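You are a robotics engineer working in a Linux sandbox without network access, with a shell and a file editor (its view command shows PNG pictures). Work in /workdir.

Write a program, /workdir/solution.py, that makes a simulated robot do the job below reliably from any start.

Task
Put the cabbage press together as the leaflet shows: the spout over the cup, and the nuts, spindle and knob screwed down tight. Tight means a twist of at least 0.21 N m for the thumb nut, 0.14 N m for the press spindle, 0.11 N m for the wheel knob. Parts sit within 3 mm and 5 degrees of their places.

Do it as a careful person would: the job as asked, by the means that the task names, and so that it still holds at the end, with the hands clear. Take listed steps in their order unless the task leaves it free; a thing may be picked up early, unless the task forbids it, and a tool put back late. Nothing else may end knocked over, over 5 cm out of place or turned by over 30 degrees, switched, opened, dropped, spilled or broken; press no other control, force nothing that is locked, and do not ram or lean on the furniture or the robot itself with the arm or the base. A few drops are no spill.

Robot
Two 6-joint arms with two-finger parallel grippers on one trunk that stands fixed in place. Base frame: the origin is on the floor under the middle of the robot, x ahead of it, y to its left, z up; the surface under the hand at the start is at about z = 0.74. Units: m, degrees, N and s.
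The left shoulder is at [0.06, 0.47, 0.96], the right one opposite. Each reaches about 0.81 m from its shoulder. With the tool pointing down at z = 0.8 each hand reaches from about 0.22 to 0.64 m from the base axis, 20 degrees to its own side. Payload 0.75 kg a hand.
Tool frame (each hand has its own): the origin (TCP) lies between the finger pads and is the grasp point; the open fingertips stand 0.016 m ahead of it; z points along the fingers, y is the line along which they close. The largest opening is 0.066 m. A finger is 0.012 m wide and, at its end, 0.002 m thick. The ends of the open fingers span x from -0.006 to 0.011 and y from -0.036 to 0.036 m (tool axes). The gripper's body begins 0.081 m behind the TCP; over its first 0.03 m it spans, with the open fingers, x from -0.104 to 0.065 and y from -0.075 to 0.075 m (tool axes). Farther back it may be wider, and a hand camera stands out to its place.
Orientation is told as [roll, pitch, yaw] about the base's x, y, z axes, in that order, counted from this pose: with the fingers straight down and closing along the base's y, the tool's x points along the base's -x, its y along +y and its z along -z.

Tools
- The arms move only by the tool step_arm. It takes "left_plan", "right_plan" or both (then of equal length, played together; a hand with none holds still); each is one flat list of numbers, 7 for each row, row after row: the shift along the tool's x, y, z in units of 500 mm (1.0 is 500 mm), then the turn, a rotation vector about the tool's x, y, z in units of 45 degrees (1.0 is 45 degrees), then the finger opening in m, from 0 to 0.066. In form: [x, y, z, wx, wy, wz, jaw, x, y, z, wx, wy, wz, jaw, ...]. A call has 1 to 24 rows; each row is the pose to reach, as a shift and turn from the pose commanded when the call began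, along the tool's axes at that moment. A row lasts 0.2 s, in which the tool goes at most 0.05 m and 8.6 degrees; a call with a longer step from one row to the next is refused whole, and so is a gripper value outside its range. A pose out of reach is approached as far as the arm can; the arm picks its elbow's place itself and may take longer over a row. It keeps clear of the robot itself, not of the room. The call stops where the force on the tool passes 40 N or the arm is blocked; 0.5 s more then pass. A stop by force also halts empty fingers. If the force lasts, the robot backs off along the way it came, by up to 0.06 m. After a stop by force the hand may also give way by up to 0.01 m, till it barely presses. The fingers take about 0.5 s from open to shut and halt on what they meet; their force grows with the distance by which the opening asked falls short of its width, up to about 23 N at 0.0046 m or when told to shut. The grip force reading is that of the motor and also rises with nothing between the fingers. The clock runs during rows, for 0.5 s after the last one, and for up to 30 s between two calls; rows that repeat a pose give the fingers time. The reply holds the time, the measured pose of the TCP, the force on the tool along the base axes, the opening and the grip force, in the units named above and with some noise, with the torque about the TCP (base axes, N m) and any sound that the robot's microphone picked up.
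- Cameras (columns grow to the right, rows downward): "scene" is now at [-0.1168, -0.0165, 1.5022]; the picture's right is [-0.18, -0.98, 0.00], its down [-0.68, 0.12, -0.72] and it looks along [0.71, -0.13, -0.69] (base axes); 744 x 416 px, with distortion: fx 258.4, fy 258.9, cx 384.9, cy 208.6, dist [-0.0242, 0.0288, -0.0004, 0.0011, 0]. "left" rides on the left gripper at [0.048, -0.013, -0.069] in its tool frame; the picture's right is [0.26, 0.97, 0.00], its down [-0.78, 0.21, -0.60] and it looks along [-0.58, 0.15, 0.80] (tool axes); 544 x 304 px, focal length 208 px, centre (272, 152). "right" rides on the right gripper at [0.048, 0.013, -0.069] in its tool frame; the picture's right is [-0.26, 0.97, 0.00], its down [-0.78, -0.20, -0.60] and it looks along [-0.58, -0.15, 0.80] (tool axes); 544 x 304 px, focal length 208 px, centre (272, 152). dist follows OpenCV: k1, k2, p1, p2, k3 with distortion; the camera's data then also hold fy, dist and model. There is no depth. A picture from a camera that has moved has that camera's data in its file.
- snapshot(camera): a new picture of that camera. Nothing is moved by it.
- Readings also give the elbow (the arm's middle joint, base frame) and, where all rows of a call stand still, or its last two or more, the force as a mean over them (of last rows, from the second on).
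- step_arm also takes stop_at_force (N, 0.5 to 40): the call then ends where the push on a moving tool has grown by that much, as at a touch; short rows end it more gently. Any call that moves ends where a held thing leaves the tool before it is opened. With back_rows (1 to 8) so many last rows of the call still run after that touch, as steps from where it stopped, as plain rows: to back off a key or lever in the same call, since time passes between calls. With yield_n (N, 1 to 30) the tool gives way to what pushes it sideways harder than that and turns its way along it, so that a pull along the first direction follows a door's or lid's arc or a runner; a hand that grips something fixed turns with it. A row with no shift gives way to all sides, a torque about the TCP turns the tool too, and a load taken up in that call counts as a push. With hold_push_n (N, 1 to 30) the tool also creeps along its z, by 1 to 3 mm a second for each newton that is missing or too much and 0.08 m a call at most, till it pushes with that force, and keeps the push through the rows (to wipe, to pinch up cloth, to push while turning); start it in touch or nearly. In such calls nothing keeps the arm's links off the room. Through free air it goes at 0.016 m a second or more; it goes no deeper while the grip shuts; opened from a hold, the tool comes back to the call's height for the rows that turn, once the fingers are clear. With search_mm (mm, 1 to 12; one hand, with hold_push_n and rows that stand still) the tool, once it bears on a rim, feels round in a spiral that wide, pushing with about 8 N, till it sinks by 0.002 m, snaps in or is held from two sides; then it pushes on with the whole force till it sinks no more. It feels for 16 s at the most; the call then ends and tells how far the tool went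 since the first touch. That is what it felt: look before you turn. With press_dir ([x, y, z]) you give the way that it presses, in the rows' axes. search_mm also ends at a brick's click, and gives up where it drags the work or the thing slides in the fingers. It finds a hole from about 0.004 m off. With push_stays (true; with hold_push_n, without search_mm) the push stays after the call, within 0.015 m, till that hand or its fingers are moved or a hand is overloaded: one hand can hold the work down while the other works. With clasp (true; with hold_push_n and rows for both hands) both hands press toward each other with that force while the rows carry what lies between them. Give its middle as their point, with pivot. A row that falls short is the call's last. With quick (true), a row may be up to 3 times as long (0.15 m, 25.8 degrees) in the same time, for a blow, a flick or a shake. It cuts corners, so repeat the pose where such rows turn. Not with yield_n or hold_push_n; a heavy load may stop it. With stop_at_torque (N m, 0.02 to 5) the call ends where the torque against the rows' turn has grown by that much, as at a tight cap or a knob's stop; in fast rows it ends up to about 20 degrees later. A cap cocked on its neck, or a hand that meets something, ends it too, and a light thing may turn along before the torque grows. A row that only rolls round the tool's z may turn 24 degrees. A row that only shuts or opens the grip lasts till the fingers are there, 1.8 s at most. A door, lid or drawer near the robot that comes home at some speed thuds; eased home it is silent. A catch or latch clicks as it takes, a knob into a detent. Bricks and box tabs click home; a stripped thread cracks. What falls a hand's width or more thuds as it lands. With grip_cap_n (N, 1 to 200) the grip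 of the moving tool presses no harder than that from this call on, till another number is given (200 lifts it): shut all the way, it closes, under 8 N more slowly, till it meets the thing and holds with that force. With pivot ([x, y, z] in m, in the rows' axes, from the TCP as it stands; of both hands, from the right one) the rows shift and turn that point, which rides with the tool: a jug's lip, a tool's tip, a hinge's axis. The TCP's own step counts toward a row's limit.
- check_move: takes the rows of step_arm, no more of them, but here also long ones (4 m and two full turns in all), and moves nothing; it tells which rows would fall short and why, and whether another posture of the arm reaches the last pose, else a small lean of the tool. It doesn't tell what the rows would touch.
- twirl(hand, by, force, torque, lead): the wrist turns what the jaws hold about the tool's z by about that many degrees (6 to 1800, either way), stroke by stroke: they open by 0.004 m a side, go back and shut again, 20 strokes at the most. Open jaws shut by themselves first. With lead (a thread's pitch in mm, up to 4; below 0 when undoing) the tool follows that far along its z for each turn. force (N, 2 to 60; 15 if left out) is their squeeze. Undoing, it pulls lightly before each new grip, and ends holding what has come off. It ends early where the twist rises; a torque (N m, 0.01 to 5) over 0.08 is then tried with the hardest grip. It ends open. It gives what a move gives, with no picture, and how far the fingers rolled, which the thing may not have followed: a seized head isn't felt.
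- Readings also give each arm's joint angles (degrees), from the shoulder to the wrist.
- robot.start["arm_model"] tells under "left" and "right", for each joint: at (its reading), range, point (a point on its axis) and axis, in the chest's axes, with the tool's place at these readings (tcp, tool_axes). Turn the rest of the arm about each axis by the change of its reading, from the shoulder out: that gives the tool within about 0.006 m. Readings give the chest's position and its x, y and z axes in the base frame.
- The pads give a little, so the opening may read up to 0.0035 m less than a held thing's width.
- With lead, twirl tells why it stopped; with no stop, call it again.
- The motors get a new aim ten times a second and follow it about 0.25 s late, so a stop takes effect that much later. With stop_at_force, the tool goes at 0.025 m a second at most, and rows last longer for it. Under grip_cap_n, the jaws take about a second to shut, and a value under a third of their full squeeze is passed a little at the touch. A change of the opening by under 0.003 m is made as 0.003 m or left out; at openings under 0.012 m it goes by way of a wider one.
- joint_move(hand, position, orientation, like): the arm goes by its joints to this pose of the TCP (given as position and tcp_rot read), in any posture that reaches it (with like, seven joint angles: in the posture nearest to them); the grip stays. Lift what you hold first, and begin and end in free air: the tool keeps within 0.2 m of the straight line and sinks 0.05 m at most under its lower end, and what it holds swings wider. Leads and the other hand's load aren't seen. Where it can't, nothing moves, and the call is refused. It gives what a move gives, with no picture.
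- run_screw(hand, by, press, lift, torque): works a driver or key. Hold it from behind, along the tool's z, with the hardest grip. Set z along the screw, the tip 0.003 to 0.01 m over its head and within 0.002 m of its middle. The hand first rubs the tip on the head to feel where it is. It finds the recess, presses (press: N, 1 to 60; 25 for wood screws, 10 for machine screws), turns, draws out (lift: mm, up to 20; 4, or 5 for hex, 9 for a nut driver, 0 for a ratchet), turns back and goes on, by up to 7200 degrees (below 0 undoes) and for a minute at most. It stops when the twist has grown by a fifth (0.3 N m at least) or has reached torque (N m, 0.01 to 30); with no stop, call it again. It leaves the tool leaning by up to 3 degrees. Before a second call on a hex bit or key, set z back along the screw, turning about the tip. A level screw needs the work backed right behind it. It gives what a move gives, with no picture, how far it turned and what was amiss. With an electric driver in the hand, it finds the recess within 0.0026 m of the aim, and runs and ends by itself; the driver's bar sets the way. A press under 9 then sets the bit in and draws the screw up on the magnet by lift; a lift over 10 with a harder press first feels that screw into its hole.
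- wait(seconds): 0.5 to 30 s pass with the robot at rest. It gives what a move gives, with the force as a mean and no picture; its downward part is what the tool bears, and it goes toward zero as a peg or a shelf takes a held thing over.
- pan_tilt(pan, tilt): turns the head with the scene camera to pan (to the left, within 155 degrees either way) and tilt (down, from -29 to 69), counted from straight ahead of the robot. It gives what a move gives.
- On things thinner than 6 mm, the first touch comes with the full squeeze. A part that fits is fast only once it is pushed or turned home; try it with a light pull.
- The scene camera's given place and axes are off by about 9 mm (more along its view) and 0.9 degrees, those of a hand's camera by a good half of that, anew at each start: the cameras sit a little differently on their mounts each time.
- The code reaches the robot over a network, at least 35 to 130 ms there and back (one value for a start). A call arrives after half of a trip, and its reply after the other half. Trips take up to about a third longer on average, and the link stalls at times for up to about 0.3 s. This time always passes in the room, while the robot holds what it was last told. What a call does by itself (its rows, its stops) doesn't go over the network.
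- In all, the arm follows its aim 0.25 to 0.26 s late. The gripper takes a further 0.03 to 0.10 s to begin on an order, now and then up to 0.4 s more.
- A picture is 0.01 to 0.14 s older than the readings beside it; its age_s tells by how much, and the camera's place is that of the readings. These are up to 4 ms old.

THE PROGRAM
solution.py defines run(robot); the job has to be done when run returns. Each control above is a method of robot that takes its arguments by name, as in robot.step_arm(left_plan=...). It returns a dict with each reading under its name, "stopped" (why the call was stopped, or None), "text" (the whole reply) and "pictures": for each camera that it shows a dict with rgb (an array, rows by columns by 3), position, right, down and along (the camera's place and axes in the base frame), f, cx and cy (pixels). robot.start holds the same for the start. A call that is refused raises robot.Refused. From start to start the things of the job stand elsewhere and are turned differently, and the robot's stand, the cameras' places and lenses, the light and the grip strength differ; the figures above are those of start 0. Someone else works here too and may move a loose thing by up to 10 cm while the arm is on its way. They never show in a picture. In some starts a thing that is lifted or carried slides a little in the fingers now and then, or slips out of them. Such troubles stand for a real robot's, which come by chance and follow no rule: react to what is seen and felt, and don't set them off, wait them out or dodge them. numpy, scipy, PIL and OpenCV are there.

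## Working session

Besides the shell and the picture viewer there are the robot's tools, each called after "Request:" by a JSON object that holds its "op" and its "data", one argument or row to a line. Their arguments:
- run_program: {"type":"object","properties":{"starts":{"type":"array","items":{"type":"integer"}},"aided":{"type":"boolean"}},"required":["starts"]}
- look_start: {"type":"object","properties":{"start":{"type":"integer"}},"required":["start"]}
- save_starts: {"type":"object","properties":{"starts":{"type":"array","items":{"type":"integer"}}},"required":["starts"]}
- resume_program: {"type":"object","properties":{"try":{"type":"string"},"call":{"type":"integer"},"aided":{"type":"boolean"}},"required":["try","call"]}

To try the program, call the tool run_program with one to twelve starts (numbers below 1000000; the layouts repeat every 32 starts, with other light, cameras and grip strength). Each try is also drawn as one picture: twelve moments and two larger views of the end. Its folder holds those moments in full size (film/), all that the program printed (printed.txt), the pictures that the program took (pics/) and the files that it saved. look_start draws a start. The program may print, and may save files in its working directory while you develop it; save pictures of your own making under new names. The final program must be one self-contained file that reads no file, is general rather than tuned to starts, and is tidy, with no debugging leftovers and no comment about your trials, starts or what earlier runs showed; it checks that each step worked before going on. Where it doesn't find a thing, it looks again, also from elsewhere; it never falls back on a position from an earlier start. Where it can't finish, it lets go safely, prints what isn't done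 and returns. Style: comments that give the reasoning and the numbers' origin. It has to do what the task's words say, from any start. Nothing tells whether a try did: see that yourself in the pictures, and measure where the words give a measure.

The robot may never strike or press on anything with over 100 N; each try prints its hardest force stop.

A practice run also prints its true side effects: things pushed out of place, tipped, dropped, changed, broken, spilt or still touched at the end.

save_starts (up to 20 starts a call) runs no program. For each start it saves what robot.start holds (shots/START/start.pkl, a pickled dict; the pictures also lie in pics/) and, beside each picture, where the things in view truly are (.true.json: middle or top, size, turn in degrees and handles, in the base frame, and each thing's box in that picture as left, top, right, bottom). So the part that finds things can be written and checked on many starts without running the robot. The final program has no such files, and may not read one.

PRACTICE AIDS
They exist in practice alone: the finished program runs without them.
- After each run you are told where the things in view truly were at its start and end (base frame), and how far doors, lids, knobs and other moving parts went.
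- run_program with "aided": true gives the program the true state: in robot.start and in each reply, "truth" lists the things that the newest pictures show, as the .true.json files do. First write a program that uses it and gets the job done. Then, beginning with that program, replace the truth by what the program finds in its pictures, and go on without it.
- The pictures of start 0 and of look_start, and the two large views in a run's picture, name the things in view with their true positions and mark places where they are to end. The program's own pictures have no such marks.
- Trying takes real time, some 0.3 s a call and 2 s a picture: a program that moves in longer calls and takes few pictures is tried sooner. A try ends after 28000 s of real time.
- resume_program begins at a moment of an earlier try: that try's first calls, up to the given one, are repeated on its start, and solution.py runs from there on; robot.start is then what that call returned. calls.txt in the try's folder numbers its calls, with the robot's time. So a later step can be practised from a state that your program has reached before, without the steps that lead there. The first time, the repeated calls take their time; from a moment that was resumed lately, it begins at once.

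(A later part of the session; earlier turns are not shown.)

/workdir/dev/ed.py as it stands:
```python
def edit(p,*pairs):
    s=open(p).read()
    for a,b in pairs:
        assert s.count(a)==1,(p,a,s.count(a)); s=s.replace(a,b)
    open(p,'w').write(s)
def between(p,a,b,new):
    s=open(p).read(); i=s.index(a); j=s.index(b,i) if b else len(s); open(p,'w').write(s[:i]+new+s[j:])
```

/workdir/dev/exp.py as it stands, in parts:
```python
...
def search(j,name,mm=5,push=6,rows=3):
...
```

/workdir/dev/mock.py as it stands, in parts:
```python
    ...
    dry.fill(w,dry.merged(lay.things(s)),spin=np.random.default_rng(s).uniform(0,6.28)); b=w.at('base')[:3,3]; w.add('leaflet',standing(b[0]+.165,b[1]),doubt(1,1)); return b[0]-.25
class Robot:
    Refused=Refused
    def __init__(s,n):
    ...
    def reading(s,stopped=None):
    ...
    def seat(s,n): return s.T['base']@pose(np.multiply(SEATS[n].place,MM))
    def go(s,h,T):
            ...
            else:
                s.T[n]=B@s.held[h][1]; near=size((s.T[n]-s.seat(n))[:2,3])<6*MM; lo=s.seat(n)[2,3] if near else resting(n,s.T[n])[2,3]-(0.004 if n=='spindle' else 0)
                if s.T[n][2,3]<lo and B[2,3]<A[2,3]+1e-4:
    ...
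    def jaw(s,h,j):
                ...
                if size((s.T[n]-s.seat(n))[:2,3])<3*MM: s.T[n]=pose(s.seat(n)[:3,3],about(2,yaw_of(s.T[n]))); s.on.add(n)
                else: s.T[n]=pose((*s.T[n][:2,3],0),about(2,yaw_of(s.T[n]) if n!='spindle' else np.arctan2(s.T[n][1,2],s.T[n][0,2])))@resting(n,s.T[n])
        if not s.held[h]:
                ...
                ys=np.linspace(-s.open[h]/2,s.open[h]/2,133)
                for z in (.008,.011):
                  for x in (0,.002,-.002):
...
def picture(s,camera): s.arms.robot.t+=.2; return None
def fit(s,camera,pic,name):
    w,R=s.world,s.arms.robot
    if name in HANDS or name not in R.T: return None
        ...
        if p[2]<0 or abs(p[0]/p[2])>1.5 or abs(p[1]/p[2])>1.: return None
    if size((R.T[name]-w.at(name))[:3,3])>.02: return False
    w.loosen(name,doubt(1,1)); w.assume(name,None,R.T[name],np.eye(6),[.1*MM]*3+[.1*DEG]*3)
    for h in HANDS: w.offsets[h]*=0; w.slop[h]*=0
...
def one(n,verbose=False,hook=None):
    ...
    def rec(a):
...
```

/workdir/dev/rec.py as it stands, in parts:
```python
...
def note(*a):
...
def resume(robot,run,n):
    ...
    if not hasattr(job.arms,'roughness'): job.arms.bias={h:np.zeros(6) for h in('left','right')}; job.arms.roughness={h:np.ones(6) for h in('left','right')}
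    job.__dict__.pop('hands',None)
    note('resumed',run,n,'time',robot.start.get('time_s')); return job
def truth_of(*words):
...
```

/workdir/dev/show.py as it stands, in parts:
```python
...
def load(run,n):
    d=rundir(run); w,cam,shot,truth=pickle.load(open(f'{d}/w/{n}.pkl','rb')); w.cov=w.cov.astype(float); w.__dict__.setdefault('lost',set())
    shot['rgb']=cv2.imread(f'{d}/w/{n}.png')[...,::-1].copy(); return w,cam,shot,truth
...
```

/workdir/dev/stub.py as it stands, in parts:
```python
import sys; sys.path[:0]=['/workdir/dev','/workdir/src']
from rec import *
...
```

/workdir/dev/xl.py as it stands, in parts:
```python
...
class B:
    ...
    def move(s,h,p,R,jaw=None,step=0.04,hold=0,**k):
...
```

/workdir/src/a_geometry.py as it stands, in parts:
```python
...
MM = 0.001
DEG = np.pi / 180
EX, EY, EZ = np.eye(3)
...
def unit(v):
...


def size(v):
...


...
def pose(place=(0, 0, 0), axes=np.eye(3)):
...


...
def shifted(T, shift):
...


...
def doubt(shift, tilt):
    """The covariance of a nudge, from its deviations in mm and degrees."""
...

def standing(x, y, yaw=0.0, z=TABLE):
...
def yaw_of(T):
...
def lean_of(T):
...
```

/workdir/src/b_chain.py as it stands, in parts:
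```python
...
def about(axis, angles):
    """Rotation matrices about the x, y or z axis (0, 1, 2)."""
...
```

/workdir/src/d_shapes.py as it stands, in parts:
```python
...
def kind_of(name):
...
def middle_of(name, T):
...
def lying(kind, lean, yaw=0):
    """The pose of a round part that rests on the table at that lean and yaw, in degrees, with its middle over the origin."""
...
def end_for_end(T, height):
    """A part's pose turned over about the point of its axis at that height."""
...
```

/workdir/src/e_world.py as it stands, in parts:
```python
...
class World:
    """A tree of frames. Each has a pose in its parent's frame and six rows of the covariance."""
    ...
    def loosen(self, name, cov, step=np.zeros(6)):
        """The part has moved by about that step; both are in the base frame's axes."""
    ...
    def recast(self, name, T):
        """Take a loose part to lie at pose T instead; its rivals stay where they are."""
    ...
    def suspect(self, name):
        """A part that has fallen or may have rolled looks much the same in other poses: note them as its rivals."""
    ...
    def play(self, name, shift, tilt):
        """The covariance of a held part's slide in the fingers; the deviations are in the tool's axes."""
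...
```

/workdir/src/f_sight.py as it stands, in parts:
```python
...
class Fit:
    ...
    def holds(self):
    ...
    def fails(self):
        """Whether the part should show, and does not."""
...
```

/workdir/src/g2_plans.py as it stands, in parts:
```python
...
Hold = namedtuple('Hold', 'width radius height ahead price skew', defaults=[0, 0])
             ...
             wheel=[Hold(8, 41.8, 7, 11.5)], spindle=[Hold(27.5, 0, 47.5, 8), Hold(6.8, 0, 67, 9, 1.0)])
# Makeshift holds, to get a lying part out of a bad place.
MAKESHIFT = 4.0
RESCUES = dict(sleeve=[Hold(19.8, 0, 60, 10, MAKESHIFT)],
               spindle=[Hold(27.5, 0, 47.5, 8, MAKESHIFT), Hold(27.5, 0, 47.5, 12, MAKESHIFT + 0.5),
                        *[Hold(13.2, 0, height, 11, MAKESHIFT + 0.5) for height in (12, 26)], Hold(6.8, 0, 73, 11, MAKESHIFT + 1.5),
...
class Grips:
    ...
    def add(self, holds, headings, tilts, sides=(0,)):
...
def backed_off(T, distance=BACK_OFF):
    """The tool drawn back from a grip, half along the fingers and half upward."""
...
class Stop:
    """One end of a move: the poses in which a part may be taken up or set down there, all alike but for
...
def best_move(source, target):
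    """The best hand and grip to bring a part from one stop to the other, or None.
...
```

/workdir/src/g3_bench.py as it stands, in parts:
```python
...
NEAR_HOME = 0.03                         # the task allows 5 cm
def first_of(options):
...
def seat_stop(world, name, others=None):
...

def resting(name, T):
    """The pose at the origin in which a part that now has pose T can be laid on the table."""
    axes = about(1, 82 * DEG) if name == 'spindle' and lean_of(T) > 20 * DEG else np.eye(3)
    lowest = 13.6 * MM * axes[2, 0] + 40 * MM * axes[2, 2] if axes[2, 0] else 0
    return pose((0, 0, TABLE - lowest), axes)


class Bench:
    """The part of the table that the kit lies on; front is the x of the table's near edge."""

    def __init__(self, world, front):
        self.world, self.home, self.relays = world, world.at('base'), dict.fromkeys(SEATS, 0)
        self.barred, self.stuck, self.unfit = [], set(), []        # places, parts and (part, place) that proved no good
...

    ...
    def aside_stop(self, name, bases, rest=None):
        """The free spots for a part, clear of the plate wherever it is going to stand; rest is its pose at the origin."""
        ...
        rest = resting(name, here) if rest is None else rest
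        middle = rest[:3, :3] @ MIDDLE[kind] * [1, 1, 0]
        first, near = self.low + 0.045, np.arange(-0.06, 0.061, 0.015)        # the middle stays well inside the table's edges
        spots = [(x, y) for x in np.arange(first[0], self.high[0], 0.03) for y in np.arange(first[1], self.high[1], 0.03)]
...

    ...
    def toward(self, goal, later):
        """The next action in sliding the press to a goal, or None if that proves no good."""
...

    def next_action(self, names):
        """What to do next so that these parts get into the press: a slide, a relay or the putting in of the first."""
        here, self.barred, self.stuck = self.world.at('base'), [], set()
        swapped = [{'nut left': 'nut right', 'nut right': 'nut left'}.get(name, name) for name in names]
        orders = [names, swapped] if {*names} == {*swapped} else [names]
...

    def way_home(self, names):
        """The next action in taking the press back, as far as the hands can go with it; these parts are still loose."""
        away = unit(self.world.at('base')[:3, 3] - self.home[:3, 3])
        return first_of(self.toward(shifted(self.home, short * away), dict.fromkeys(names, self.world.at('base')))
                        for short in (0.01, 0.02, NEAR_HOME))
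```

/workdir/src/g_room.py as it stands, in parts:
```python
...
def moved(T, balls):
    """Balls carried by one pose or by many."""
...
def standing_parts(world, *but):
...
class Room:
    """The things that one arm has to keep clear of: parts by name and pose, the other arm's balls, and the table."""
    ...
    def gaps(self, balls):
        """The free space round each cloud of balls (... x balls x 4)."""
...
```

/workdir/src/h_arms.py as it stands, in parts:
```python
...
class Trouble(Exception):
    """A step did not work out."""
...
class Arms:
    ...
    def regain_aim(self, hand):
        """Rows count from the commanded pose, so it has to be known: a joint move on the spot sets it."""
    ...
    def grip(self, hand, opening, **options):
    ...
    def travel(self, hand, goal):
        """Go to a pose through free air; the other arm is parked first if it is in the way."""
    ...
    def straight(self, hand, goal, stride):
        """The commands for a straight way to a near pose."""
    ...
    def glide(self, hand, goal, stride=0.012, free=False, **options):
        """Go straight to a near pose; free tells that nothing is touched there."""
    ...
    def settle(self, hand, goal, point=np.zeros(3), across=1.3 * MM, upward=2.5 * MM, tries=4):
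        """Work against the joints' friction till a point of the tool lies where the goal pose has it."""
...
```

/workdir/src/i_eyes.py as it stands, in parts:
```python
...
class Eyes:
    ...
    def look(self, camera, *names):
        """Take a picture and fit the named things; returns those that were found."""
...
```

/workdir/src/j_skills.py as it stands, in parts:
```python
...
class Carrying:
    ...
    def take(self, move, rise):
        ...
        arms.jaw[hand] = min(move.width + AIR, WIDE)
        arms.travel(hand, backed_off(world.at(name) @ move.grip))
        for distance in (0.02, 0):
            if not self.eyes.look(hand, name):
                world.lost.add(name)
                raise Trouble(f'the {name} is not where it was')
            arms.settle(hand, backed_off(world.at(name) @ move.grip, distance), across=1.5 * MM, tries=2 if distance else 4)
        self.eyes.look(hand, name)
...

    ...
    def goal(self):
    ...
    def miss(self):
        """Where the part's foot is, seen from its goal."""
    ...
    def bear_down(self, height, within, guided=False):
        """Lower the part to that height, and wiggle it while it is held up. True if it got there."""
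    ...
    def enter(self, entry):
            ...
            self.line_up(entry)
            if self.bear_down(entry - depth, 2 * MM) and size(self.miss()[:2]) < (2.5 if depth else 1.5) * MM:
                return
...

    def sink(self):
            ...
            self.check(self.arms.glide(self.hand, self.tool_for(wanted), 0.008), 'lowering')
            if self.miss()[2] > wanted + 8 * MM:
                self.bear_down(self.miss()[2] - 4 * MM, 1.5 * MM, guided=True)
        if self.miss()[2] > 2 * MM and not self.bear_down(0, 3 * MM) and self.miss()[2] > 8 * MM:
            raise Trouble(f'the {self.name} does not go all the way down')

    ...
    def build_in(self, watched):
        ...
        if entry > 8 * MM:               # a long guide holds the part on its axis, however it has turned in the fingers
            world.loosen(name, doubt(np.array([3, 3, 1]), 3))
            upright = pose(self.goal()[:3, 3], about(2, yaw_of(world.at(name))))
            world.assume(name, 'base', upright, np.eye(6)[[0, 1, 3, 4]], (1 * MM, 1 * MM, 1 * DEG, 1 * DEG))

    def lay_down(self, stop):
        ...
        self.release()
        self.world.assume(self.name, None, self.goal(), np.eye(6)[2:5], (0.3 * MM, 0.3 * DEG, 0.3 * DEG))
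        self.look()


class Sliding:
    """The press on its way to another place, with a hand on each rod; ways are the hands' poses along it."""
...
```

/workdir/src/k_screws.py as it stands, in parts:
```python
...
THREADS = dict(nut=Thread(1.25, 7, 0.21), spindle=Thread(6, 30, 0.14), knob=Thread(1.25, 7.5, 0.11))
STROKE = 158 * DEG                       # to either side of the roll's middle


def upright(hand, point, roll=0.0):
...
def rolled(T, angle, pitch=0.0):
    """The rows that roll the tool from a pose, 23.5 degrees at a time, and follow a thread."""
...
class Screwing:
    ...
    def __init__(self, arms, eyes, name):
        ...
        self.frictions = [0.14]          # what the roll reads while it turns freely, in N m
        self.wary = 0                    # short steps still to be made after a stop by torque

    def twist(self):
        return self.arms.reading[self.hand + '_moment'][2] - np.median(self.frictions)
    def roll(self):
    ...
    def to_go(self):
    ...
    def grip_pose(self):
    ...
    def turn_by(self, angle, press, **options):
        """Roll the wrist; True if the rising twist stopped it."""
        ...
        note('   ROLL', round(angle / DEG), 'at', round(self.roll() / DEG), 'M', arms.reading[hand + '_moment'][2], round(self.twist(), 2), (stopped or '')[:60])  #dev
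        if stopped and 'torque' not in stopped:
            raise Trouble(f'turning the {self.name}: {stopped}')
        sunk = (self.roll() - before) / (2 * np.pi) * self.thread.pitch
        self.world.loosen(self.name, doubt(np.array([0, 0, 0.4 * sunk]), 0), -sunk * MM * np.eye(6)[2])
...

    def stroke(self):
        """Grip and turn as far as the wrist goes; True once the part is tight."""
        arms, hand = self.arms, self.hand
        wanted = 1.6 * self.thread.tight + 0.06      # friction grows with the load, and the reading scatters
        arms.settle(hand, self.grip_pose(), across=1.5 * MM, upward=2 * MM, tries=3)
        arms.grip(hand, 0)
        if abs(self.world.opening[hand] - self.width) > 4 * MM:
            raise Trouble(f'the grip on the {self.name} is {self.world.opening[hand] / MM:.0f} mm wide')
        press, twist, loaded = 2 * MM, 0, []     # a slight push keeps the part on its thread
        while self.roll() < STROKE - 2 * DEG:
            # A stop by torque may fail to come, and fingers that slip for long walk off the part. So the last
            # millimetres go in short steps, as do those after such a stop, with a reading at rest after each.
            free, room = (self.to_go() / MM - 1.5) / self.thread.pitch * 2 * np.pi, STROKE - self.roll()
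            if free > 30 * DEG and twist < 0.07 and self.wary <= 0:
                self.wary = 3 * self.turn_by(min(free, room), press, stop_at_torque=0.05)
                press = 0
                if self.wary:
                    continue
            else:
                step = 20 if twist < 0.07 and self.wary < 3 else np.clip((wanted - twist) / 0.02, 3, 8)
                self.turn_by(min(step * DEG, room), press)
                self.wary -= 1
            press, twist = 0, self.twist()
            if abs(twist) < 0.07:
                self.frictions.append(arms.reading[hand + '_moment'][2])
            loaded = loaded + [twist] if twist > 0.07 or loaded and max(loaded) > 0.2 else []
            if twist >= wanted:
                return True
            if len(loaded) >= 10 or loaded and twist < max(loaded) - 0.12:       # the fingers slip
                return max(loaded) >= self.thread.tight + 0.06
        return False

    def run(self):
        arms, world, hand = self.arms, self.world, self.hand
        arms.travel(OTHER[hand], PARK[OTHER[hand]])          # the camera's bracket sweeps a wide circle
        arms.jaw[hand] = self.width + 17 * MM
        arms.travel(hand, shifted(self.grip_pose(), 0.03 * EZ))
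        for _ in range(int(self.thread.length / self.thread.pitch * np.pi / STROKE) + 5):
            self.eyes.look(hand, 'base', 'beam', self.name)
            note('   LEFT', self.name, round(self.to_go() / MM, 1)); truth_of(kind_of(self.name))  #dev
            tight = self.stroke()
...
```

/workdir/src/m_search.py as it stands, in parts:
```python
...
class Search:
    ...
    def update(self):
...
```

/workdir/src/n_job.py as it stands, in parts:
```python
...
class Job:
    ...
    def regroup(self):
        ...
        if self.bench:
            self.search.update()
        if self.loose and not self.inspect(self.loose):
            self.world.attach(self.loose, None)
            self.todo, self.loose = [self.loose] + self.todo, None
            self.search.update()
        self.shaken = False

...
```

```bash
cd /workdir/src; cat > /tmp/e3.py <<'EOF'
import sys; sys.path.insert(0,'/workdir/dev')
from ed import *
p='/workdir/src/k_screws.py'
edit(p,("""        self.wary = 0                    # short steps still to be made after a stop by torque
""","""        self.wary = 0                    # short steps still to be made after a stop by torque
        self.best, self.slips = 0, 0     # the highest twist at the thread's end; how often the fingers slipped there
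"""),
("""        if stopped and 'torque' not in stopped:
            raise Trouble(f'turning the {self.name}: {stopped}')
""","""        if stopped and 'torque' not in stopped and not (self.best > LOADED and 'left the tool' in stopped):
            raise Trouble(f'turning the {self.name}: {stopped}')
"""),
("""STROKE = 158 * DEG                       # to either side of the roll's middle
""","""STROKE = 158 * DEG                       # to either side of the roll's middle
LOADED = 0.07                            # a twist above this, in N m, is more than the reading's scatter
"""))
between(p,"    def stroke(self):",None,'''    def stroke(self):
        """Grip and turn as far as the wrist goes, or till the twist suffices or the fingers slip."""
        arms, world, hand = self.arms, self.world, self.hand
        wanted = 1.6 * self.thread.tight + 0.06      # friction grows with the load, and the reading scatters
        arms.settle(hand, self.grip_pose(), across=1.5 * MM, upward=2 * MM, tries=3)
        arms.grip(hand, 0)
        if abs(world.opening[hand] - self.width) > 4 * MM:
            raise Trouble(f'the grip on the {self.name} is {world.opening[hand] / MM:.0f} mm wide')
        press, twist, loaded = 2 * MM, 0, []     # a slight push keeps the part on its thread
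        while self.roll() < STROKE - 2 * DEG and self.best < wanted:
            # A stop by torque may fail to come, and fingers that slip for long walk off the part. So the last
            # millimetres go in short steps, as do those after such a stop, with a reading at rest after each.
            free, room = (self.to_go() / MM - 1.5) / self.thread.pitch * 2 * np.pi, STROKE - self.roll()
            easy = twist < LOADED and self.best < 2 * LOADED
            if not loaded:
                place = world.at(hand)[:2, 3]
            if free > 30 * DEG and easy and self.wary <= 0:
                self.wary, press = 3 * self.turn_by(min(free, room), press, stop_at_torque=0.05), 0
                if self.wary:
                    continue
            else:
                step = 20 if easy and self.wary < 3 else np.clip((wanted - twist) / 0.02, 3, 8)
                self.turn_by(min(step * DEG, room), press)
                self.wary, press = self.wary - 1, 0
            twist = self.twist()
            if abs(twist) < LOADED and self.best < 2 * LOADED:
                self.frictions.append(arms.reading[hand + '_moment'][2])
            self.best = max(self.best, twist) if self.to_go() < SEATED else 0
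            loaded = loaded + [twist] if twist > LOADED or max(loaded, default=0) > 2 * LOADED else []
            walked = size(world.at(hand)[:2, 3] - place) > 3 * MM or world.opening[hand] < self.width - 4 * MM
            if loaded and (walked or len(loaded) >= 10 or twist < max(loaded) - 0.12):
                self.slips += self.best > 2 * LOADED
                return

    def tight(self):
        """Fingers that slip give no more; then the twist counts with less of a margin, after three slips with none."""
        margin = (0.12, 0.06, 0.04, -0.04)[min(self.slips, 3)]
        return self.best >= self.thread.tight + margin and self.to_go() < SEATED

    def run(self):
        arms, world, hand = self.arms, self.world, self.hand
        arms.travel(OTHER[hand], PARK[OTHER[hand]])          # the camera's bracket sweeps a wide circle
        arms.jaw[hand] = self.width + 17 * MM
        arms.travel(hand, shifted(self.grip_pose(), 0.03 * EZ))
        self.eyes.look(hand, 'base', 'beam', self.name)
        for _ in range(int(self.thread.length / self.thread.pitch * np.pi / STROKE) + 7):
            self.stroke()
            arms.grip(hand, self.width + 17 * MM)
            arms.regain_aim(hand)
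            back = -STROKE - self.roll()
            over = arms.straight(hand, self.grip_pose() @ pose(axes=about(2, -back)), 0.02)
            if arms.play({hand: over + rolled(over[-1], back)}):
                raise Trouble(f'the {hand} wrist was stopped while it wound back')
            self.eyes.look(hand, 'base', 'beam', self.name)
            note('   LEFT', self.name, round(self.to_go() / MM, 1), 'best', round(self.best, 2), 'slips', self.slips); truth_of(kind_of(self.name))  #dev
            if self.tight():
                break
        arms.glide(hand, shifted(world.at(hand), 0.04 * EZ), free=True)
        if not self.tight():
            raise Trouble(f'the {self.name} did not get tight')
        if self.best < self.thread.tight:
            print(f'The fingers slip on the {self.name} at about {self.best:.2f} N m; it may not be quite tight.')
''')
edit(p,("""LOADED = 0.07  ""","""SEATED = 2.5 * MM                        # a screw that is seen this near to its thread's end may be at it
LOADED = 0.07  """))
EOF
python3 /tmp/e3.py
cd /workdir/runs; for d in 057_start17[2-5] 057_start18[12]; do echo $d; grep -E "LEFT|ROLL|ACTION" $d/log.txt | awk '/LEFT/{last=$0} /ROLL/{r=$0} /ACTION/{if(last!="")print last, "|", r; last=""}' | cut -c1-120; done
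```

```text
057_start172
   LEFT nut left 1.2 |    ROLL 4 at 153 M 0.54 0.42 
   LEFT nut right 1.5 |    ROLL 8 at 151 M 0.15 0.02 
   LEFT spindle 3.9 |    ROLL 4 at 72 M 0.7 0.55 
   LEFT knob 2.6 |    ROLL 5 at 145 M 0.43 0.3 
057_start173
   LEFT nut left 1.2 |    ROLL 4 at 145 M 0.51 0.4 
   LEFT nut right 1.5 |    ROLL 4 at 141 M 0.53 0.43 
   LEFT spindle 4.3 |    ROLL 4 at 92 M 0.59 0.47 
   LEFT knob 2.4 |    ROLL 3 at 118 M 0.17 0.04 
057_start174
   LEFT nut left 0.9 |    ROLL 3 at 156 M 0.56 0.44 
   LEFT nut right 1.4 |    ROLL 3 at 144 M 0.59 0.47 
   LEFT spindle 4.0 |    ROLL 3 at 86 M 0.51 0.39 
   LEFT knob 2.6 |    ROLL 3 at 133 M 0.38 0.26 
057_start175
   LEFT nut left 0.7 |    ROLL 4 at 148 M 0.53 0.4 
   LEFT nut right 1.1 |    ROLL 6 at 146 M 0.61 0.47 
   LEFT spindle 3.9 |    ROLL 3 at 67 M 0.48 0.35 
   LEFT knob 2.2 |    ROLL 3 at 122 M 0.49 0.37 
057_start181
   LEFT nut left 1.4 |    ROLL 7 at 148 M 0.17 0.04 
   LEFT nut right 1.2 |    ROLL 3 at 142 M 0.16 0.06 
   LEFT spindle 3.7 |    ROLL 4 at 78 M 0.46 0.32 
   LEFT knob 3.3 |    ROLL 16 at 157 M 0.58 0.46 
057_start182
   LEFT nut left 0.9 |    ROLL 3 at 157 M 0.52 0.4 
   LEFT nut right -0.4 |    ROLL 3 at -100 M 0.65 0.52 
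   LEFT spindle 3.4 |    ROLL 3 at 60 M 0.4 0.29 
   LEFT knob 1.9 |    ROLL 3 at 115 M 0.35 0.25 
```

```bash
cd /workdir/src; cat > /tmp/e4.py <<'EOF'
import sys; sys.path.insert(0,'/workdir/dev')
from ed import *
p='/workdir/src/k_screws.py'
between(p,"        self.eyes.look(hand, 'base', 'beam', self.name)\n        for _","        arms.glide(hand, shifted(world.at(hand), 0.04 * EZ), free=True)",'''        for _ in range(int(self.thread.length / self.thread.pitch * np.pi / STROKE) + 7):
            self.eyes.look(hand, 'base', 'beam', self.name)
            self.stroke()
            note('   LEFT', self.name, round(self.to_go() / MM, 1), 'best', round(self.best, 2), 'slips', self.slips); truth_of(kind_of(self.name))  #dev
            arms.grip(hand, self.width + 17 * MM)
            arms.regain_aim(hand)
            if self.tight():
                break
            back = -STROKE - self.roll()
            over = arms.straight(hand, self.grip_pose() @ pose(axes=about(2, -back)), 0.02)
            if arms.play({hand: over + rolled(over[-1], back)}):
                raise Trouble(f'the {hand} wrist was stopped while it wound back')
''')
edit(p,("SEATED = 2.5 * MM                        #","SEATED = 4 * MM                          #"))
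EOF
python3 /tmp/e4.py; cd /workdir/runs/057_start180; grep -nE "ACTION|TROUBLE|  AT |DOWN|in hand|STOP|TRUTH column" log.txt | sed -n '/ACTION put sleeve right/,$p' | cut -c1-190 | head -70
```

```text
1297:ACTION put sleeve right ('right', np.float64(0.5), array([ 0.358, -0.035,  0.754]), 'tilt', 20) t 544.3
1317:   in hand [  1.2  -0.6 -12.1  -0.1   1.4   0.3]
1336:   AT sleeve right [ -4.6  -0.9 180.3] lean [-1.  -1.5]
1337:        TRUTH column sleeve [0.611, -0.092, 0.812] yaw -91.0 tilt 0 [0.752, 0.873] 
1338:        TRUTH column sleeve [0.349, -0.035, 0.995] yaw -67.0 tilt 2 [0.934, 1.056] 
1356:   AT sleeve right [ -1.3  -0.4 167. ] lean [-0.2 -0.2]
1357:        TRUTH column sleeve [0.611, -0.092, 0.812] yaw -91.0 tilt 0 [0.752, 0.873] 
1358:        TRUTH column sleeve [0.354, -0.033, 0.981] yaw -66.0 tilt 0 [0.92, 1.041] 
1363:   DOWN sleeve right [ -1.4  -1.6 142.2] wanted 149.0
1378:   AT sleeve right [ -0.8  -1.4 142.5] lean [1.1 1. ]
1379:        TRUTH column sleeve [0.611, -0.092, 0.812] yaw -91.0 tilt 0 [0.752, 0.873] 
1380:        TRUTH column sleeve [0.356, -0.033, 0.957] yaw -66.0 tilt 2 [0.896, 1.017] 
1386:   DOWN sleeve right [ 6.2  6.2 28.6] wanted 25.8
1388:   DOWN sleeve right [ 5.4  4.2 30.7] wanted 25.8
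1390:   DOWN sleeve right [ 5.   3.4 31.9] wanted 25.8
1407:   AT sleeve right [ 0.8  0.8 34. ] lean [-0.2 -0.4]
1408:        TRUTH column sleeve [0.611, -0.092, 0.812] yaw -91.0 tilt 0 [0.752, 0.873] 
1409:        TRUTH column sleeve [0.355, -0.033, 0.848] yaw -56.0 tilt 0 [0.788, 0.908] 
1412:   DOWN sleeve right [10.9 12.8 28.2] wanted 24.6
1414:   DOWN sleeve right [ 8.9  9.1 31.5] wanted 24.6
1416:   DOWN sleeve right [ 6.6  7.1 34.2] wanted 24.6
1433:   AT sleeve right [-0.6  0.3 34.8] lean [ 0.3 -0.4]
1434:        TRUTH column sleeve [0.611, -0.092, 0.812] yaw -91.0 tilt 0 [0.752, 0.873] 
1435:        TRUTH column sleeve [0.355, -0.034, 0.848] yaw -58.0 tilt 1 [0.788, 0.909] 
1437:      #343 t=624.3  R n=3 p=[385.4 -10.5 859. ] F=[2.5, 4.7, 0.3] w=0.0/25.6  STOP stopped in row 3 (right hand): the held thing left the tool; the commanded pose is now the measured on
1438:TROUBLE lowering the sleeve right: stopped in row 3 (right hand): the held thing left the tool; the commanded pose is now the measured one
1443:        TRUTH column sleeve [0.611, -0.092, 0.812] yaw -91.0 tilt 0 [0.752, 0.873] 
1444:        TRUTH column sleeve [0.355, -0.034, 0.848] yaw -58.0 tilt 1 [0.788, 0.909] 
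1712:ACTION relay sleeve right ('left', np.float64(7.0), array([0.526, 0.419, 0.74 ]), 'tilt', 55) t 691.2
1738:      #392 t=724.6  L n=1 p=[562.1 527.5 789.9] F=[0.0, 0.2, 1.5] w=17.4/2.7  STOP stopped in row 1 (left hand): the force on the tool passed its limit at 42 N (the readings are from af
1742:   in hand [ 5.5 -4.5 22.9 -2.3  2.6 -6. ]
1750:   AT sleeve right [-21.9  -8.5  12.7] lean [ 4.3 -1.7]
1751:        TRUTH column sleeve [0.611, -0.092, 0.812] yaw -91.0 tilt 0 [0.752, 0.873] 
1752:        TRUTH column sleeve [0.355, -0.035, 0.814] yaw -113.0 tilt 0 [0.754, 0.875] 
1764:   AT sleeve right [-2.1 -4.2 -0. ] lean [ 0. -0.]
1765:        TRUTH column sleeve [0.611, -0.092, 0.812] yaw -91.0 tilt 0 [0.752, 0.873] 
1766:        TRUTH column sleeve [0.355, -0.035, 0.814] yaw -113.0 tilt 0 [0.754, 0.875] 
1768:ACTION put sleeve right ('left', np.float64(0.5), array([ 0.358, -0.035,  0.754]), 'tilt', 20) t 741.4
1774:TROUBLE the sleeve right is not where it was
1779:        TRUTH column sleeve [0.611, -0.092, 0.812] yaw -91.0 tilt 0 [0.752, 0.873] 
1780:        TRUTH column sleeve [0.355, -0.035, 0.814] yaw -113.0 tilt 0 [0.754, 0.875] 
2178:ACTION put sleeve right ('right', np.float64(0.0), array([ 0.358, -0.035,  0.754]), 'tilt', 10) t 867.3
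2200:TROUBLE the grip on the sleeve right is 0 mm wide
2205:        TRUTH column sleeve [0.611, -0.092, 0.812] yaw -91.0 tilt 0 [0.752, 0.873] 
2206:        TRUTH column sleeve [0.355, -0.035, 0.814] yaw -113.0 tilt 0 [0.754, 0.875] 
2662:ACTION put sleeve right ('right', np.float64(7.3), array([ 0.358, -0.036,  0.755]), 'tilt', 65) t 1033.7
2683:TROUBLE the grip on the sleeve right is 0 mm wide
2688:        TRUTH column sleeve [0.611, -0.092, 0.812] yaw -91.0 tilt 0 [0.752, 0.873] 
2689:        TRUTH column sleeve [0.355, -0.035, 0.814] yaw -113.0 tilt 0 [0.754, 0.875] 
2975:ACTION relay sleeve right ('left', np.float64(8.1), array([0.496, 0.449, 0.74 ]), 'tilt', 70) t 1132.5
2981:TROUBLE the sleeve right is not where it was
2986:        TRUTH column sleeve [0.611, -0.092, 0.812] yaw -91.0 tilt 0 [0.752, 0.873] 
2987:        TRUTH column sleeve [0.355, -0.035, 0.814] yaw -113.0 tilt 0 [0.754, 0.875] 
3251:ACTION slide base [0.49  0.106 0.74 ] t 1219.7
3326:        TRUTH column sleeve [0.611, -0.092, 0.812] yaw -91.0 tilt 0 [0.752, 0.873] 
3327:        TRUTH column sleeve [0.486, 0.019, 0.814] yaw -123.0 tilt 0 [0.754, 0.875] 
```

```bash
cd /workdir/src; cat > /tmp/e5.py <<'EOF'
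import sys; sys.path.insert(0,'/workdir/dev')
from ed import *
p='/workdir/src/j_skills.py'
edit(p,("""        arms.travel(hand, backed_off(world.at(name) @ move.grip))
        for distance in (0.02, 0):
            if not self.eyes.look(hand, name):
                world.lost.add(name)
                raise Trouble(f'the {name} is not where it was')
""","""        planned = world.at(name)
        arms.travel(hand, backed_off(planned @ move.grip))
        for distance in (0.02, 0):
            if not self.eyes.look(hand, name):
                world.lost.add(name)
                raise Trouble(f'the {name} is not where it was')
            if planned[:3, 2] @ world.at(name)[:3, 2] < np.cos(25 * DEG):
                raise Trouble(f'the {name} lies otherwise than it seemed')
"""),
("size(self.miss()[:2]) < (2.5 if depth else 1.5) * MM:","size(self.miss()[:2]) < 2.5 * MM:"),
("""            if self.miss()[2] > wanted + 8 * MM:
                self.bear_down(self.miss()[2] - 4 * MM, 1.5 * MM, guided=True)
""","""            jammed = self.miss()[2] > wanted + 8 * MM and not self.bear_down(self.miss()[2] - 4 * MM, 1.5 * MM, guided=True)
            if jammed and kind_of(self.name) == 'sleeve' and self.miss()[2] < 0.07:
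                return                   # only the hand's push to the side holds it up; let go, it slips the rest of the way
"""),
("""            world.loosen(name, doubt(np.array([3, 3, 1]), 3))
""","""            slipped = self.miss()[2] * (self.miss()[2] > 10 * MM)
            world.loosen(name, doubt(np.array([3, 3, 1]), 3), -slipped * np.eye(6)[2])
"""),
("""(0.3 * MM, 0.3 * DEG, 0.3 * DEG))
        self.look()
""","""(0.3 * MM, 0.3 * DEG, 0.3 * DEG))
        if lean_of(self.goal()) > 20 * DEG:
            self.world.suspect(self.name)
        self.look()
"""))
p='/workdir/src/g2_plans.py'
edit(p,("""# Makeshift holds, to get a lying part out of a bad place.""","""# Makeshift holds, to get a lying part out of a bad place, or to turn one that is upside down on its side."""),
("""RESCUES = dict(sleeve=[Hold(19.8, 0, 60, 10, MAKESHIFT)],
""","""RESCUES = dict(sleeve=[Hold(19.8, 0, 60, 10, MAKESHIFT)], nut=[Hold(29, 0, 7, 12, MAKESHIFT)],
               knob=[Hold(25.2, 0, 9, 9, MAKESHIFT)], cup=[Hold(47, 0, 10, 8, MAKESHIFT)],
"""))
p='/workdir/src/g3_bench.py'
between(p,"def resting(name, T):","class Bench",'''def resting(name, T):
    """The pose over the origin in which a part that now has pose T is laid on the table.

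    A long part that lies stays so; a squat one that is upside down is righted by way of its side.
    """
    kind = kind_of(name)
    if kind in ON_SIDE and lean_of(T) > (130 if kind in SQUAT else 20) * DEG:
        return lying(kind, ON_SIDE[kind])
    return standing(0, 0)


''')
edit(p,("        middle = rest[:3, :3] @ MIDDLE[kind] * [1, 1, 0]\n","        middle = middle_of(name, rest) * [1, 1, 0]\n"),
("""    def next_action(self, names):
        \"\"\"What to do next so that these parts get into the press: a slide, a relay or the putting in of the first.\"\"\"
        here, self.barred, self.stuck = self.world.at('base'), [], set()
""","""    def choose_twin(self, name):
        \"\"\"A fallen part fits several poses alike; take it to lie in the one from which it is moved on most easily.\"\"\"
        world, T = self.world, self.world.at(name)
        if kind_of(name) == 'sleeve' and lean_of(T) > 20 * DEG:
            twins, target = [T, end_for_end(T, MIDDLE['sleeve'][2])], seat_stop(world, name)
        elif kind_of(name) in SQUAT and lean_of(T) > 130 * DEG:
            twins, target = T @ pose(axes=about(2, np.arange(0, 180, 30) * DEG)), self.aside_stop(name, [world.at('base')] * 2)
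        else:
            return
        moves = [best_move(Stop(world, name, twin), target) if len(target.poses) else None for twin in twins]
        world.recast(name, twins[np.argmin([move.cost if move else np.inf for move in moves])])

    def next_action(self, names):
        \"\"\"What to do next so that these parts get into the press: a slide, a relay or the putting in of the first.\"\"\"
        here, self.barred, self.stuck = self.world.at('base'), [], set()
        for name in names:
            self.choose_twin(name)
"""))
between(p,"    def way_home(self, names):",None,'''    def way_home(self, names):
        """The next action in taking the press back, as near as it can go, if need be round a corner; these parts are still loose."""
        here, self.stuck = self.world.at('base'), set()
        away = here[:3, 3] - self.home[:3, 3]
        offsets = [short * about(2, aside * DEG) @ unit(away) for aside in (0, 50, -50, 100, -100) for short in (0.01, 0.02, NEAR_HOME)]
        offsets += [corner for corner in (away * EX, away * EY) if size(away - corner) > 0.02]
        return first_of(self.toward(shifted(self.home, offset), dict.fromkeys(names, here)) for offset in offsets)
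''')
p='/workdir/src/n_job.py'
edit(p,("""            self.search.update()
        self.shaken = False
""","""            self.search.update()
        for name in self.todo[:2] if self.bench else ():         # one that slipped over its guide may have gone home by itself
            if self.seated(name) and self.inspect(name):
                self.accept(name)
        self.shaken = False
"""))
EOF
python3 /tmp/e5.py; grep -n "EX\b\|^def \|^class " a_geometry.py | head -50; sed -n '/^def lean_of/,/^$/p;/^def yaw_of/,/^$/p' a_geometry.py
```

```text
16:EX, EY, EZ = np.eye(3)
20:def unit(v):
24:def size(v):
28:def wrap(angle):
32:def turn(vector):
37:def turn_of(matrix):
41:def pose(place=(0, 0, 0), axes=np.eye(3)):
47:def inverse(T):
51:def carry(T, points):
55:def nudged(T, step):
60:def shifted(T, shift):
64:def step_between(A, B):
69:def passed_on(A, B):
76:def both(R):
81:def doubt(shift, tilt):
86:def standing(x, y, yaw=0.0, z=TABLE):
90:def yaw_of(T):
94:def lean_of(T):
98:def slab(start, way, low, high):
105:class Round:
163:class Block:
189:class Wedge:
def yaw_of(T):
    return np.arctan2(T[1, 0], T[0, 0])

def lean_of(T):
    return np.arccos(np.clip(T[2, 2], -1, 1))
```

```bash
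cd /workdir/dev; export OMP_NUM_THREADS=1 OPENBLAS_NUM_THREADS=1; cat > /tmp/e6.py <<'EOF'
import sys; sys.path.insert(0,'/workdir/dev')
from ed import *
edit('/workdir/dev/show.py',("w.__dict__.setdefault('lost',set())","w.__dict__.setdefault('lost',set()); w.__dict__.setdefault('rivals',{n:[] for n in w.poses})"))
edit('/workdir/dev/rec.py',("    job.__dict__.pop('hands',None)\n","    w=job.world; w.__dict__.setdefault('rivals',{n:[] for n in w.poses})\n    for k,v in type(job.search)(job.arms,job.eyes).__dict__.items(): job.search.__dict__.setdefault(k,v if k!='tumbled' else True)\n"))
edit('/workdir/dev/mock.py',("def fit(s,camera,pic,name):\n","class F:\n    def __init__(s,r): s.r=r\n    def holds(s): return s.r is True\n    def fails(s): return s.r is False\ndef fit(*a): return F(fit0(*a))\ndef fit0(s,camera,pic,name):\n"),
("    if size((R.T[name]-w.at(name))[:3,3])>.02: return False\n","    if size((R.T[name]-w.at(name))[:3,3])>.1 or size(middle_of(name,R.T[name])-middle_of(name,w.at(name)))>.02: return False\n    if w.parents[name] is None and lean_of(R.T[name])>.4 and name!='spindle': R.T[name]=pose(middle_of(name,R.T[name])-w.at(name)[:3,:3]@MIDDLE[kind_of(name)],w.at(name)[:3,:3])\n"),
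("else: s.T[n]=pose((*s.T[n][:2,3],0),about(2,yaw_of(s.T[n]) if n!='spindle' else np.arctan2(s.T[n][1,2],s.T[n][0,2])))@resting(n,s.T[n])","else: s.T[n]=rest(n,s.T[n])"),
("lo=s.seat(n)[2,3] if near else resting(n,s.T[n])[2,3]-(0.004 if n=='spindle' else 0)","lo=s.seat(n)[2,3] if near else rest(n,s.T[n])[2,3]-(0.004 if n=='spindle' else 0)"),
("class Robot:\n","def rest(n,T):\n    k=kind_of(n); m=middle_of(n,T)*[1,1,0]\n    if lean_of(T)<.6 or k not in ON_SIDE: return standing(*T[:2,3],yaw_of(T))\n    return shifted(lying(k,180) if lean_of(T)>2.5 else lying(k,ON_SIDE[k],np.degrees(np.arctan2(T[1,2],T[0,2]))),m)\nclass Robot:\n"))
EOF
python3 /tmp/e6.py; time python3 mock.py 0 19 2>&1 | tail -20
```

```text
All parts are in and screwed down.
0 cup:l0.8 ~nut:r2.0 >>(0.41,-0.02) pan:l0.3 bat:l0.0 plr:r0.1 slt:r0.5 slt:r1.4 bem:r0.1 >>(0.41,-0.05) nut:l0.2 nut:r0.0 >>(0.41,-0.08) >>(0.41,-0.05) >>(0.41,0.05) ~spe:r11.5 spe:r3.2 whl:r1.0 knb:l0.3 >>(0.53,0.01) | done t=981 gap=-6@t=83 cpu=46
All parts are in and screwed down.
19 ~plr:r1.0 cup:l0.2 pan:l0.2 bat:l0.1 plr:l0.4 ~bem:r0.9 >>(0.40,0.04) slt:r1.0 slt:r2.8 bem:r0.5 nut:l0.1 nut:l1.1 spe:r3.6 whl:r0.8 knb:l0.3 >>(0.54,0.10) | done t=843 gap=-4@t=164 cpu=37
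real	1m22.931s
user	1m20.785s
sys	0m2.050s
```

```bash
cd /workdir/dev; export OMP_NUM_THREADS=1 OPENBLAS_NUM_THREADS=1; cat > mock2.py <<'EOF'
"""mock2.py LAYOUT name:lean:yaw[:x:y] ... : tumbled parts"""
import sys; from mock import *
import mock
init=Robot.__init__
def init2(s,n):
    init(s,n)
    for a in sys.argv[2:]:
        if a=='-v': continue
        name,lean,yaw,*xy=a.split(':'); name=name.replace('_',' '); T=s.T[name]
        at=np.array([*map(float,xy),0]) if xy else middle_of(name,T)*[1,1,0]
        s.T[name]=shifted(lying(kind_of(name),float(lean),float(yaw)),at)
Robot.__init__=init2
one(int(sys.argv[1]),'-v' in sys.argv)
EOF
(timeout 550 python3 mock2.py 19 cup:180:0 nut_left:180:0 nut_right:90:40 knob:180:0 > /tmp/m1.txt 2>&1 &) ; timeout 550 python3 mock2.py 21 cup:87:30 nut_left:90:100 nut_right:180:40 knob:90:0 sleeve_right:90:20:0.42:-0.3 > /tmp/m2.txt 2>&1; sleep 20; tail -n 12 /tmp/m1.txt /tmp/m2.txt | cut -c1-600
```

```text
==> /tmp/m1.txt <==
Trouble: the grip on the nut left is 17 mm wide.
Trouble: the grip on the nut left is 17 mm wide.
Trouble: the grip on the nut left is 17 mm wide.
Trouble: the grip on the nut left is 17 mm wide.
Trouble: the grip on the nut left is 17 mm wide.
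Not done: the nut left is not in; the nut right is not in; the spindle is not in; the wheel is not in; the knob is not in.
19 ~plr:r1.0 ~cup:l9.0 cup:l2.2 pan:l0.2 bat:l0.1 plr:l0.4 ~bem:r0.9 >>(0.40,0.04) slt:r1.0 slt:r2.8 bem:r0.5 ~nut:l8.6 ~nut:l8.6 ~nut:l8.6 ~nut:l8.6 ~nut:l8.6 >>(0.54,0.10) | INCOMPLETE t=499 gap=-4@t=212 cpu=95

==> /tmp/m2.txt <==
Trouble: the grip on the nut right is 17 mm wide.
Trouble: the grip on the nut right is 17 mm wide.
Trouble: the grip on the nut right is 17 mm wide.
Trouble: the grip on the nut right is 17 mm wide.
Trouble: the grip on the nut right is 17 mm wide.
Not done: the sleeve right is not in; the sleeve left is not in; the beam is not in; the nut left is not in; the nut right is not in; the spindle is not in; the wheel is not in; the knob is not in.
21 ~bem:r1.2 cup:l2.3 pan:l0.2 bat:l-0.0 plr:l0.4 ~nut:l9.8 ~nut:r10.2 ~nut:r10.2 ~nut:r10.2 ~nut:r10.2 | INCOMPLETE t=254 gap=1@t=236 cpu=98
```

```bash
cd /workdir/dev; export OMP_NUM_THREADS=1 OPENBLAS_NUM_THREADS=1; sed -i 's/for z in (.008,.011):/for z in (.008,.011) if not any("nut" in n and lean_of(U)>2 and size((U-T)[:3,3])<.04 for n,U in s.T.items()) else (.013,):/' mock.py
(timeout 550 python3 mock2.py 19 cup:180:0 nut_left:180:0 nut_right:90:40 knob:180:0 > /tmp/m1.txt 2>&1 &) ; timeout 550 python3 mock2.py 21 cup:87:30 nut_left:90:100 nut_right:180:40 knob:90:0 sleeve_right:90:20:0.42:-0.3 > /tmp/m2.txt 2>&1; sleep 20; tail -n 12 /tmp/m1.txt /tmp/m2.txt | cut -c1-600
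```

```text
==> /tmp/m1.txt <==
Trouble: no way was found to put the nut right in.
Trouble: no way was found to put the nut right in.
Trouble: no way was found to put the nut right in.
Trouble: no way was found to put the nut right in.
Trouble: no way was found to put the nut right in.
Not done: the nut right is not in; the spindle is not in; the wheel is not in; the knob is not in.
19 ~plr:r1.0 ~cup:l9.0 cup:l2.2 pan:l0.2 bat:l0.1 plr:l0.4 ~bem:r0.9 >>(0.40,0.04) slt:r1.0 slt:r2.8 bem:r0.5 ~nut:l8.6 nut:l2.6 >>(0.43,0.04) >>(0.40,0.11) >>(0.41,0.14) >>(0.54,0.11) | INCOMPLETE t=634 gap=-7@t=527 cpu=149

==> /tmp/m2.txt <==
Trouble: no way was found to put the sleeve right in.
Trouble: no way was found to put the sleeve right in.
Trouble: no way was found to put the sleeve right in.
Trouble: no way was found to put the sleeve right in.
Trouble: no way was found to put the sleeve right in.
Not done: the sleeve right is not in; the sleeve left is not in; the beam is not in; the nut left is not in; the nut right is not in; the spindle is not in; the wheel is not in; the knob is not in.
21 ~bem:r1.2 cup:l2.3 pan:l0.2 bat:l-0.0 plr:l0.4 ~nut:l9.8 >>(0.47,0.00) >>(0.49,0.02) >>(0.46,-0.05) >>(0.46,0.03) >>(0.49,0.05) | INCOMPLETE t=338 gap=-4@t=241 cpu=156
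```

```bash
cd /workdir/dev; export OMP_NUM_THREADS=1 OPENBLAS_NUM_THREADS=1; cat > /tmp/d1.py <<'EOF'
import sys; sys.path[:0]=['/workdir/dev','/workdir/src']
from mock import *
for lay_,name,lean,at in ((19,'nut right',90,None),(21,'sleeve right',90,(0.42,-0.3))):
    R=Robot(lay_); w=World(R.start)
    for n,T in R.T.items(): w.add(n,T,doubt(1,1))
    print({n:middle_of(n,T)[:2].round(2).tolist() for n,T in R.T.items()})
    b=Bench(w,R.front); w.poses['base']=standing(.40,.04,yaw_of(w.at('base')))
    m=middle_of(name,w.at(name))*[1,1,0] if at is None else np.r_[at,0]
    for yaw in range(0,360,30):
        w.poses[name]=shifted(lying(kind_of(name),lean,yaw),m); src=Stop(w,name,w.at(name))
        a=best_move(src,src); c=best_move(src,seat_stop(w,name)); d=best_move(src,b.aside_stop(name,[w.at('base')]*2))
        print(name,yaw,[x and (x.hand,round(x.cost,1)) for x in (a,c,d)], round(Room(w,None,standing_parts(w,name),floor=False).gaps(moved(w.at(name),SKIN[kind_of(name)]))*1000))
EOF
python3 /tmp/d1.py
```

```text
{'base': [0.52, 0.11], 'leaflet': [0.8, 0.1], 'board': [0.63, -0.11], 'cup': [0.36, 0.15], 'sleeve left': [0.61, -0.05], 'sleeve right': [0.63, -0.11], 'basket': [0.58, 0.32], 'spindle': [0.34, -0.12], 'nut left': [0.31, 0.21], 'pan': [0.41, 0.34], 'wheel': [0.36, -0.2], 'beam': [0.51, -0.12], 'nut right': [0.67, 0.19], 'plunger': [0.41, -0.08], 'knob': [0.67, 0.28]}
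nut right 0 [('left', np.float64(4.8)), None, None] 39
nut right 30 [None, None, None] 37
nut right 60 [None, None, None] 35
nut right 90 [None, None, None] 36
nut right 120 [('left', np.float64(4.9)), ('left', np.float64(6.5)), None] 37
nut right 150 [('left', np.float64(0.9)), ('left', np.float64(2.2)), None] 39
nut right 180 [('left', np.float64(1.0)), ('left', np.float64(2.1)), ('left', np.float64(2.7))] 40
nut right 210 [('left', np.float64(1.3)), ('left', np.float64(2.2)), None] 39
nut right 240 [None, None, None] 37
nut right 270 [None, None, None] 36
nut right 300 [('left', np.float64(4.9)), None, None] 35
nut right 330 [('left', np.float64(4.8)), None, None] 37
{'base': [0.47, 0.06], 'leaflet': [0.67, 0.13], 'board': [0.57, -0.21], 'sleeve left': [0.58, -0.15], 'sleeve right': [0.57, -0.2], 'spindle': [0.63, -0.25], 'basket': [0.47, 0.32], 'wheel': [0.37, -0.27], 'knob': [0.5, 0.42], 'pan': [0.33, 0.28], 'cup': [0.3, 0.13], 'nut left': [0.32, 0.02], 'nut right': [0.4, -0.11], 'beam': [0.47, -0.2], 'plunger': [0.31, -0.09]}
sleeve right 0 [('right', np.float64(6.5)), ('right', np.float64(8.0)), ('right', np.float64(5.6))] -6
sleeve right 30 [None, None, None] -6
sleeve right 60 [None, None, None] -6
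sleeve right 90 [None, None, None] -1
sleeve right 120 [('right', np.float64(5.5)), ('right', np.float64(7.5)), ('right', np.float64(5.4))] -1
sleeve right 150 [('right', np.float64(4.4)), ('right', np.float64(7.0)), ('right', np.float64(4.7))] -3
sleeve right 180 [('right', np.float64(6.0)), ('right', np.float64(8.7)), ('right', np.float64(5.5))] -6
sleeve right 210 [None, None, None] -6
sleeve right 240 [None, None, None] -6
sleeve right 270 [None, None, None] -1
sleeve right 300 [('right', np.float64(5.5)), ('right', np.float64(16.3)), ('right', np.float64(5.1))] -1
sleeve right 330 [('right', np.float64(4.5)), ('right', np.float64(7.0)), ('right', np.float64(4.6))] -3
```

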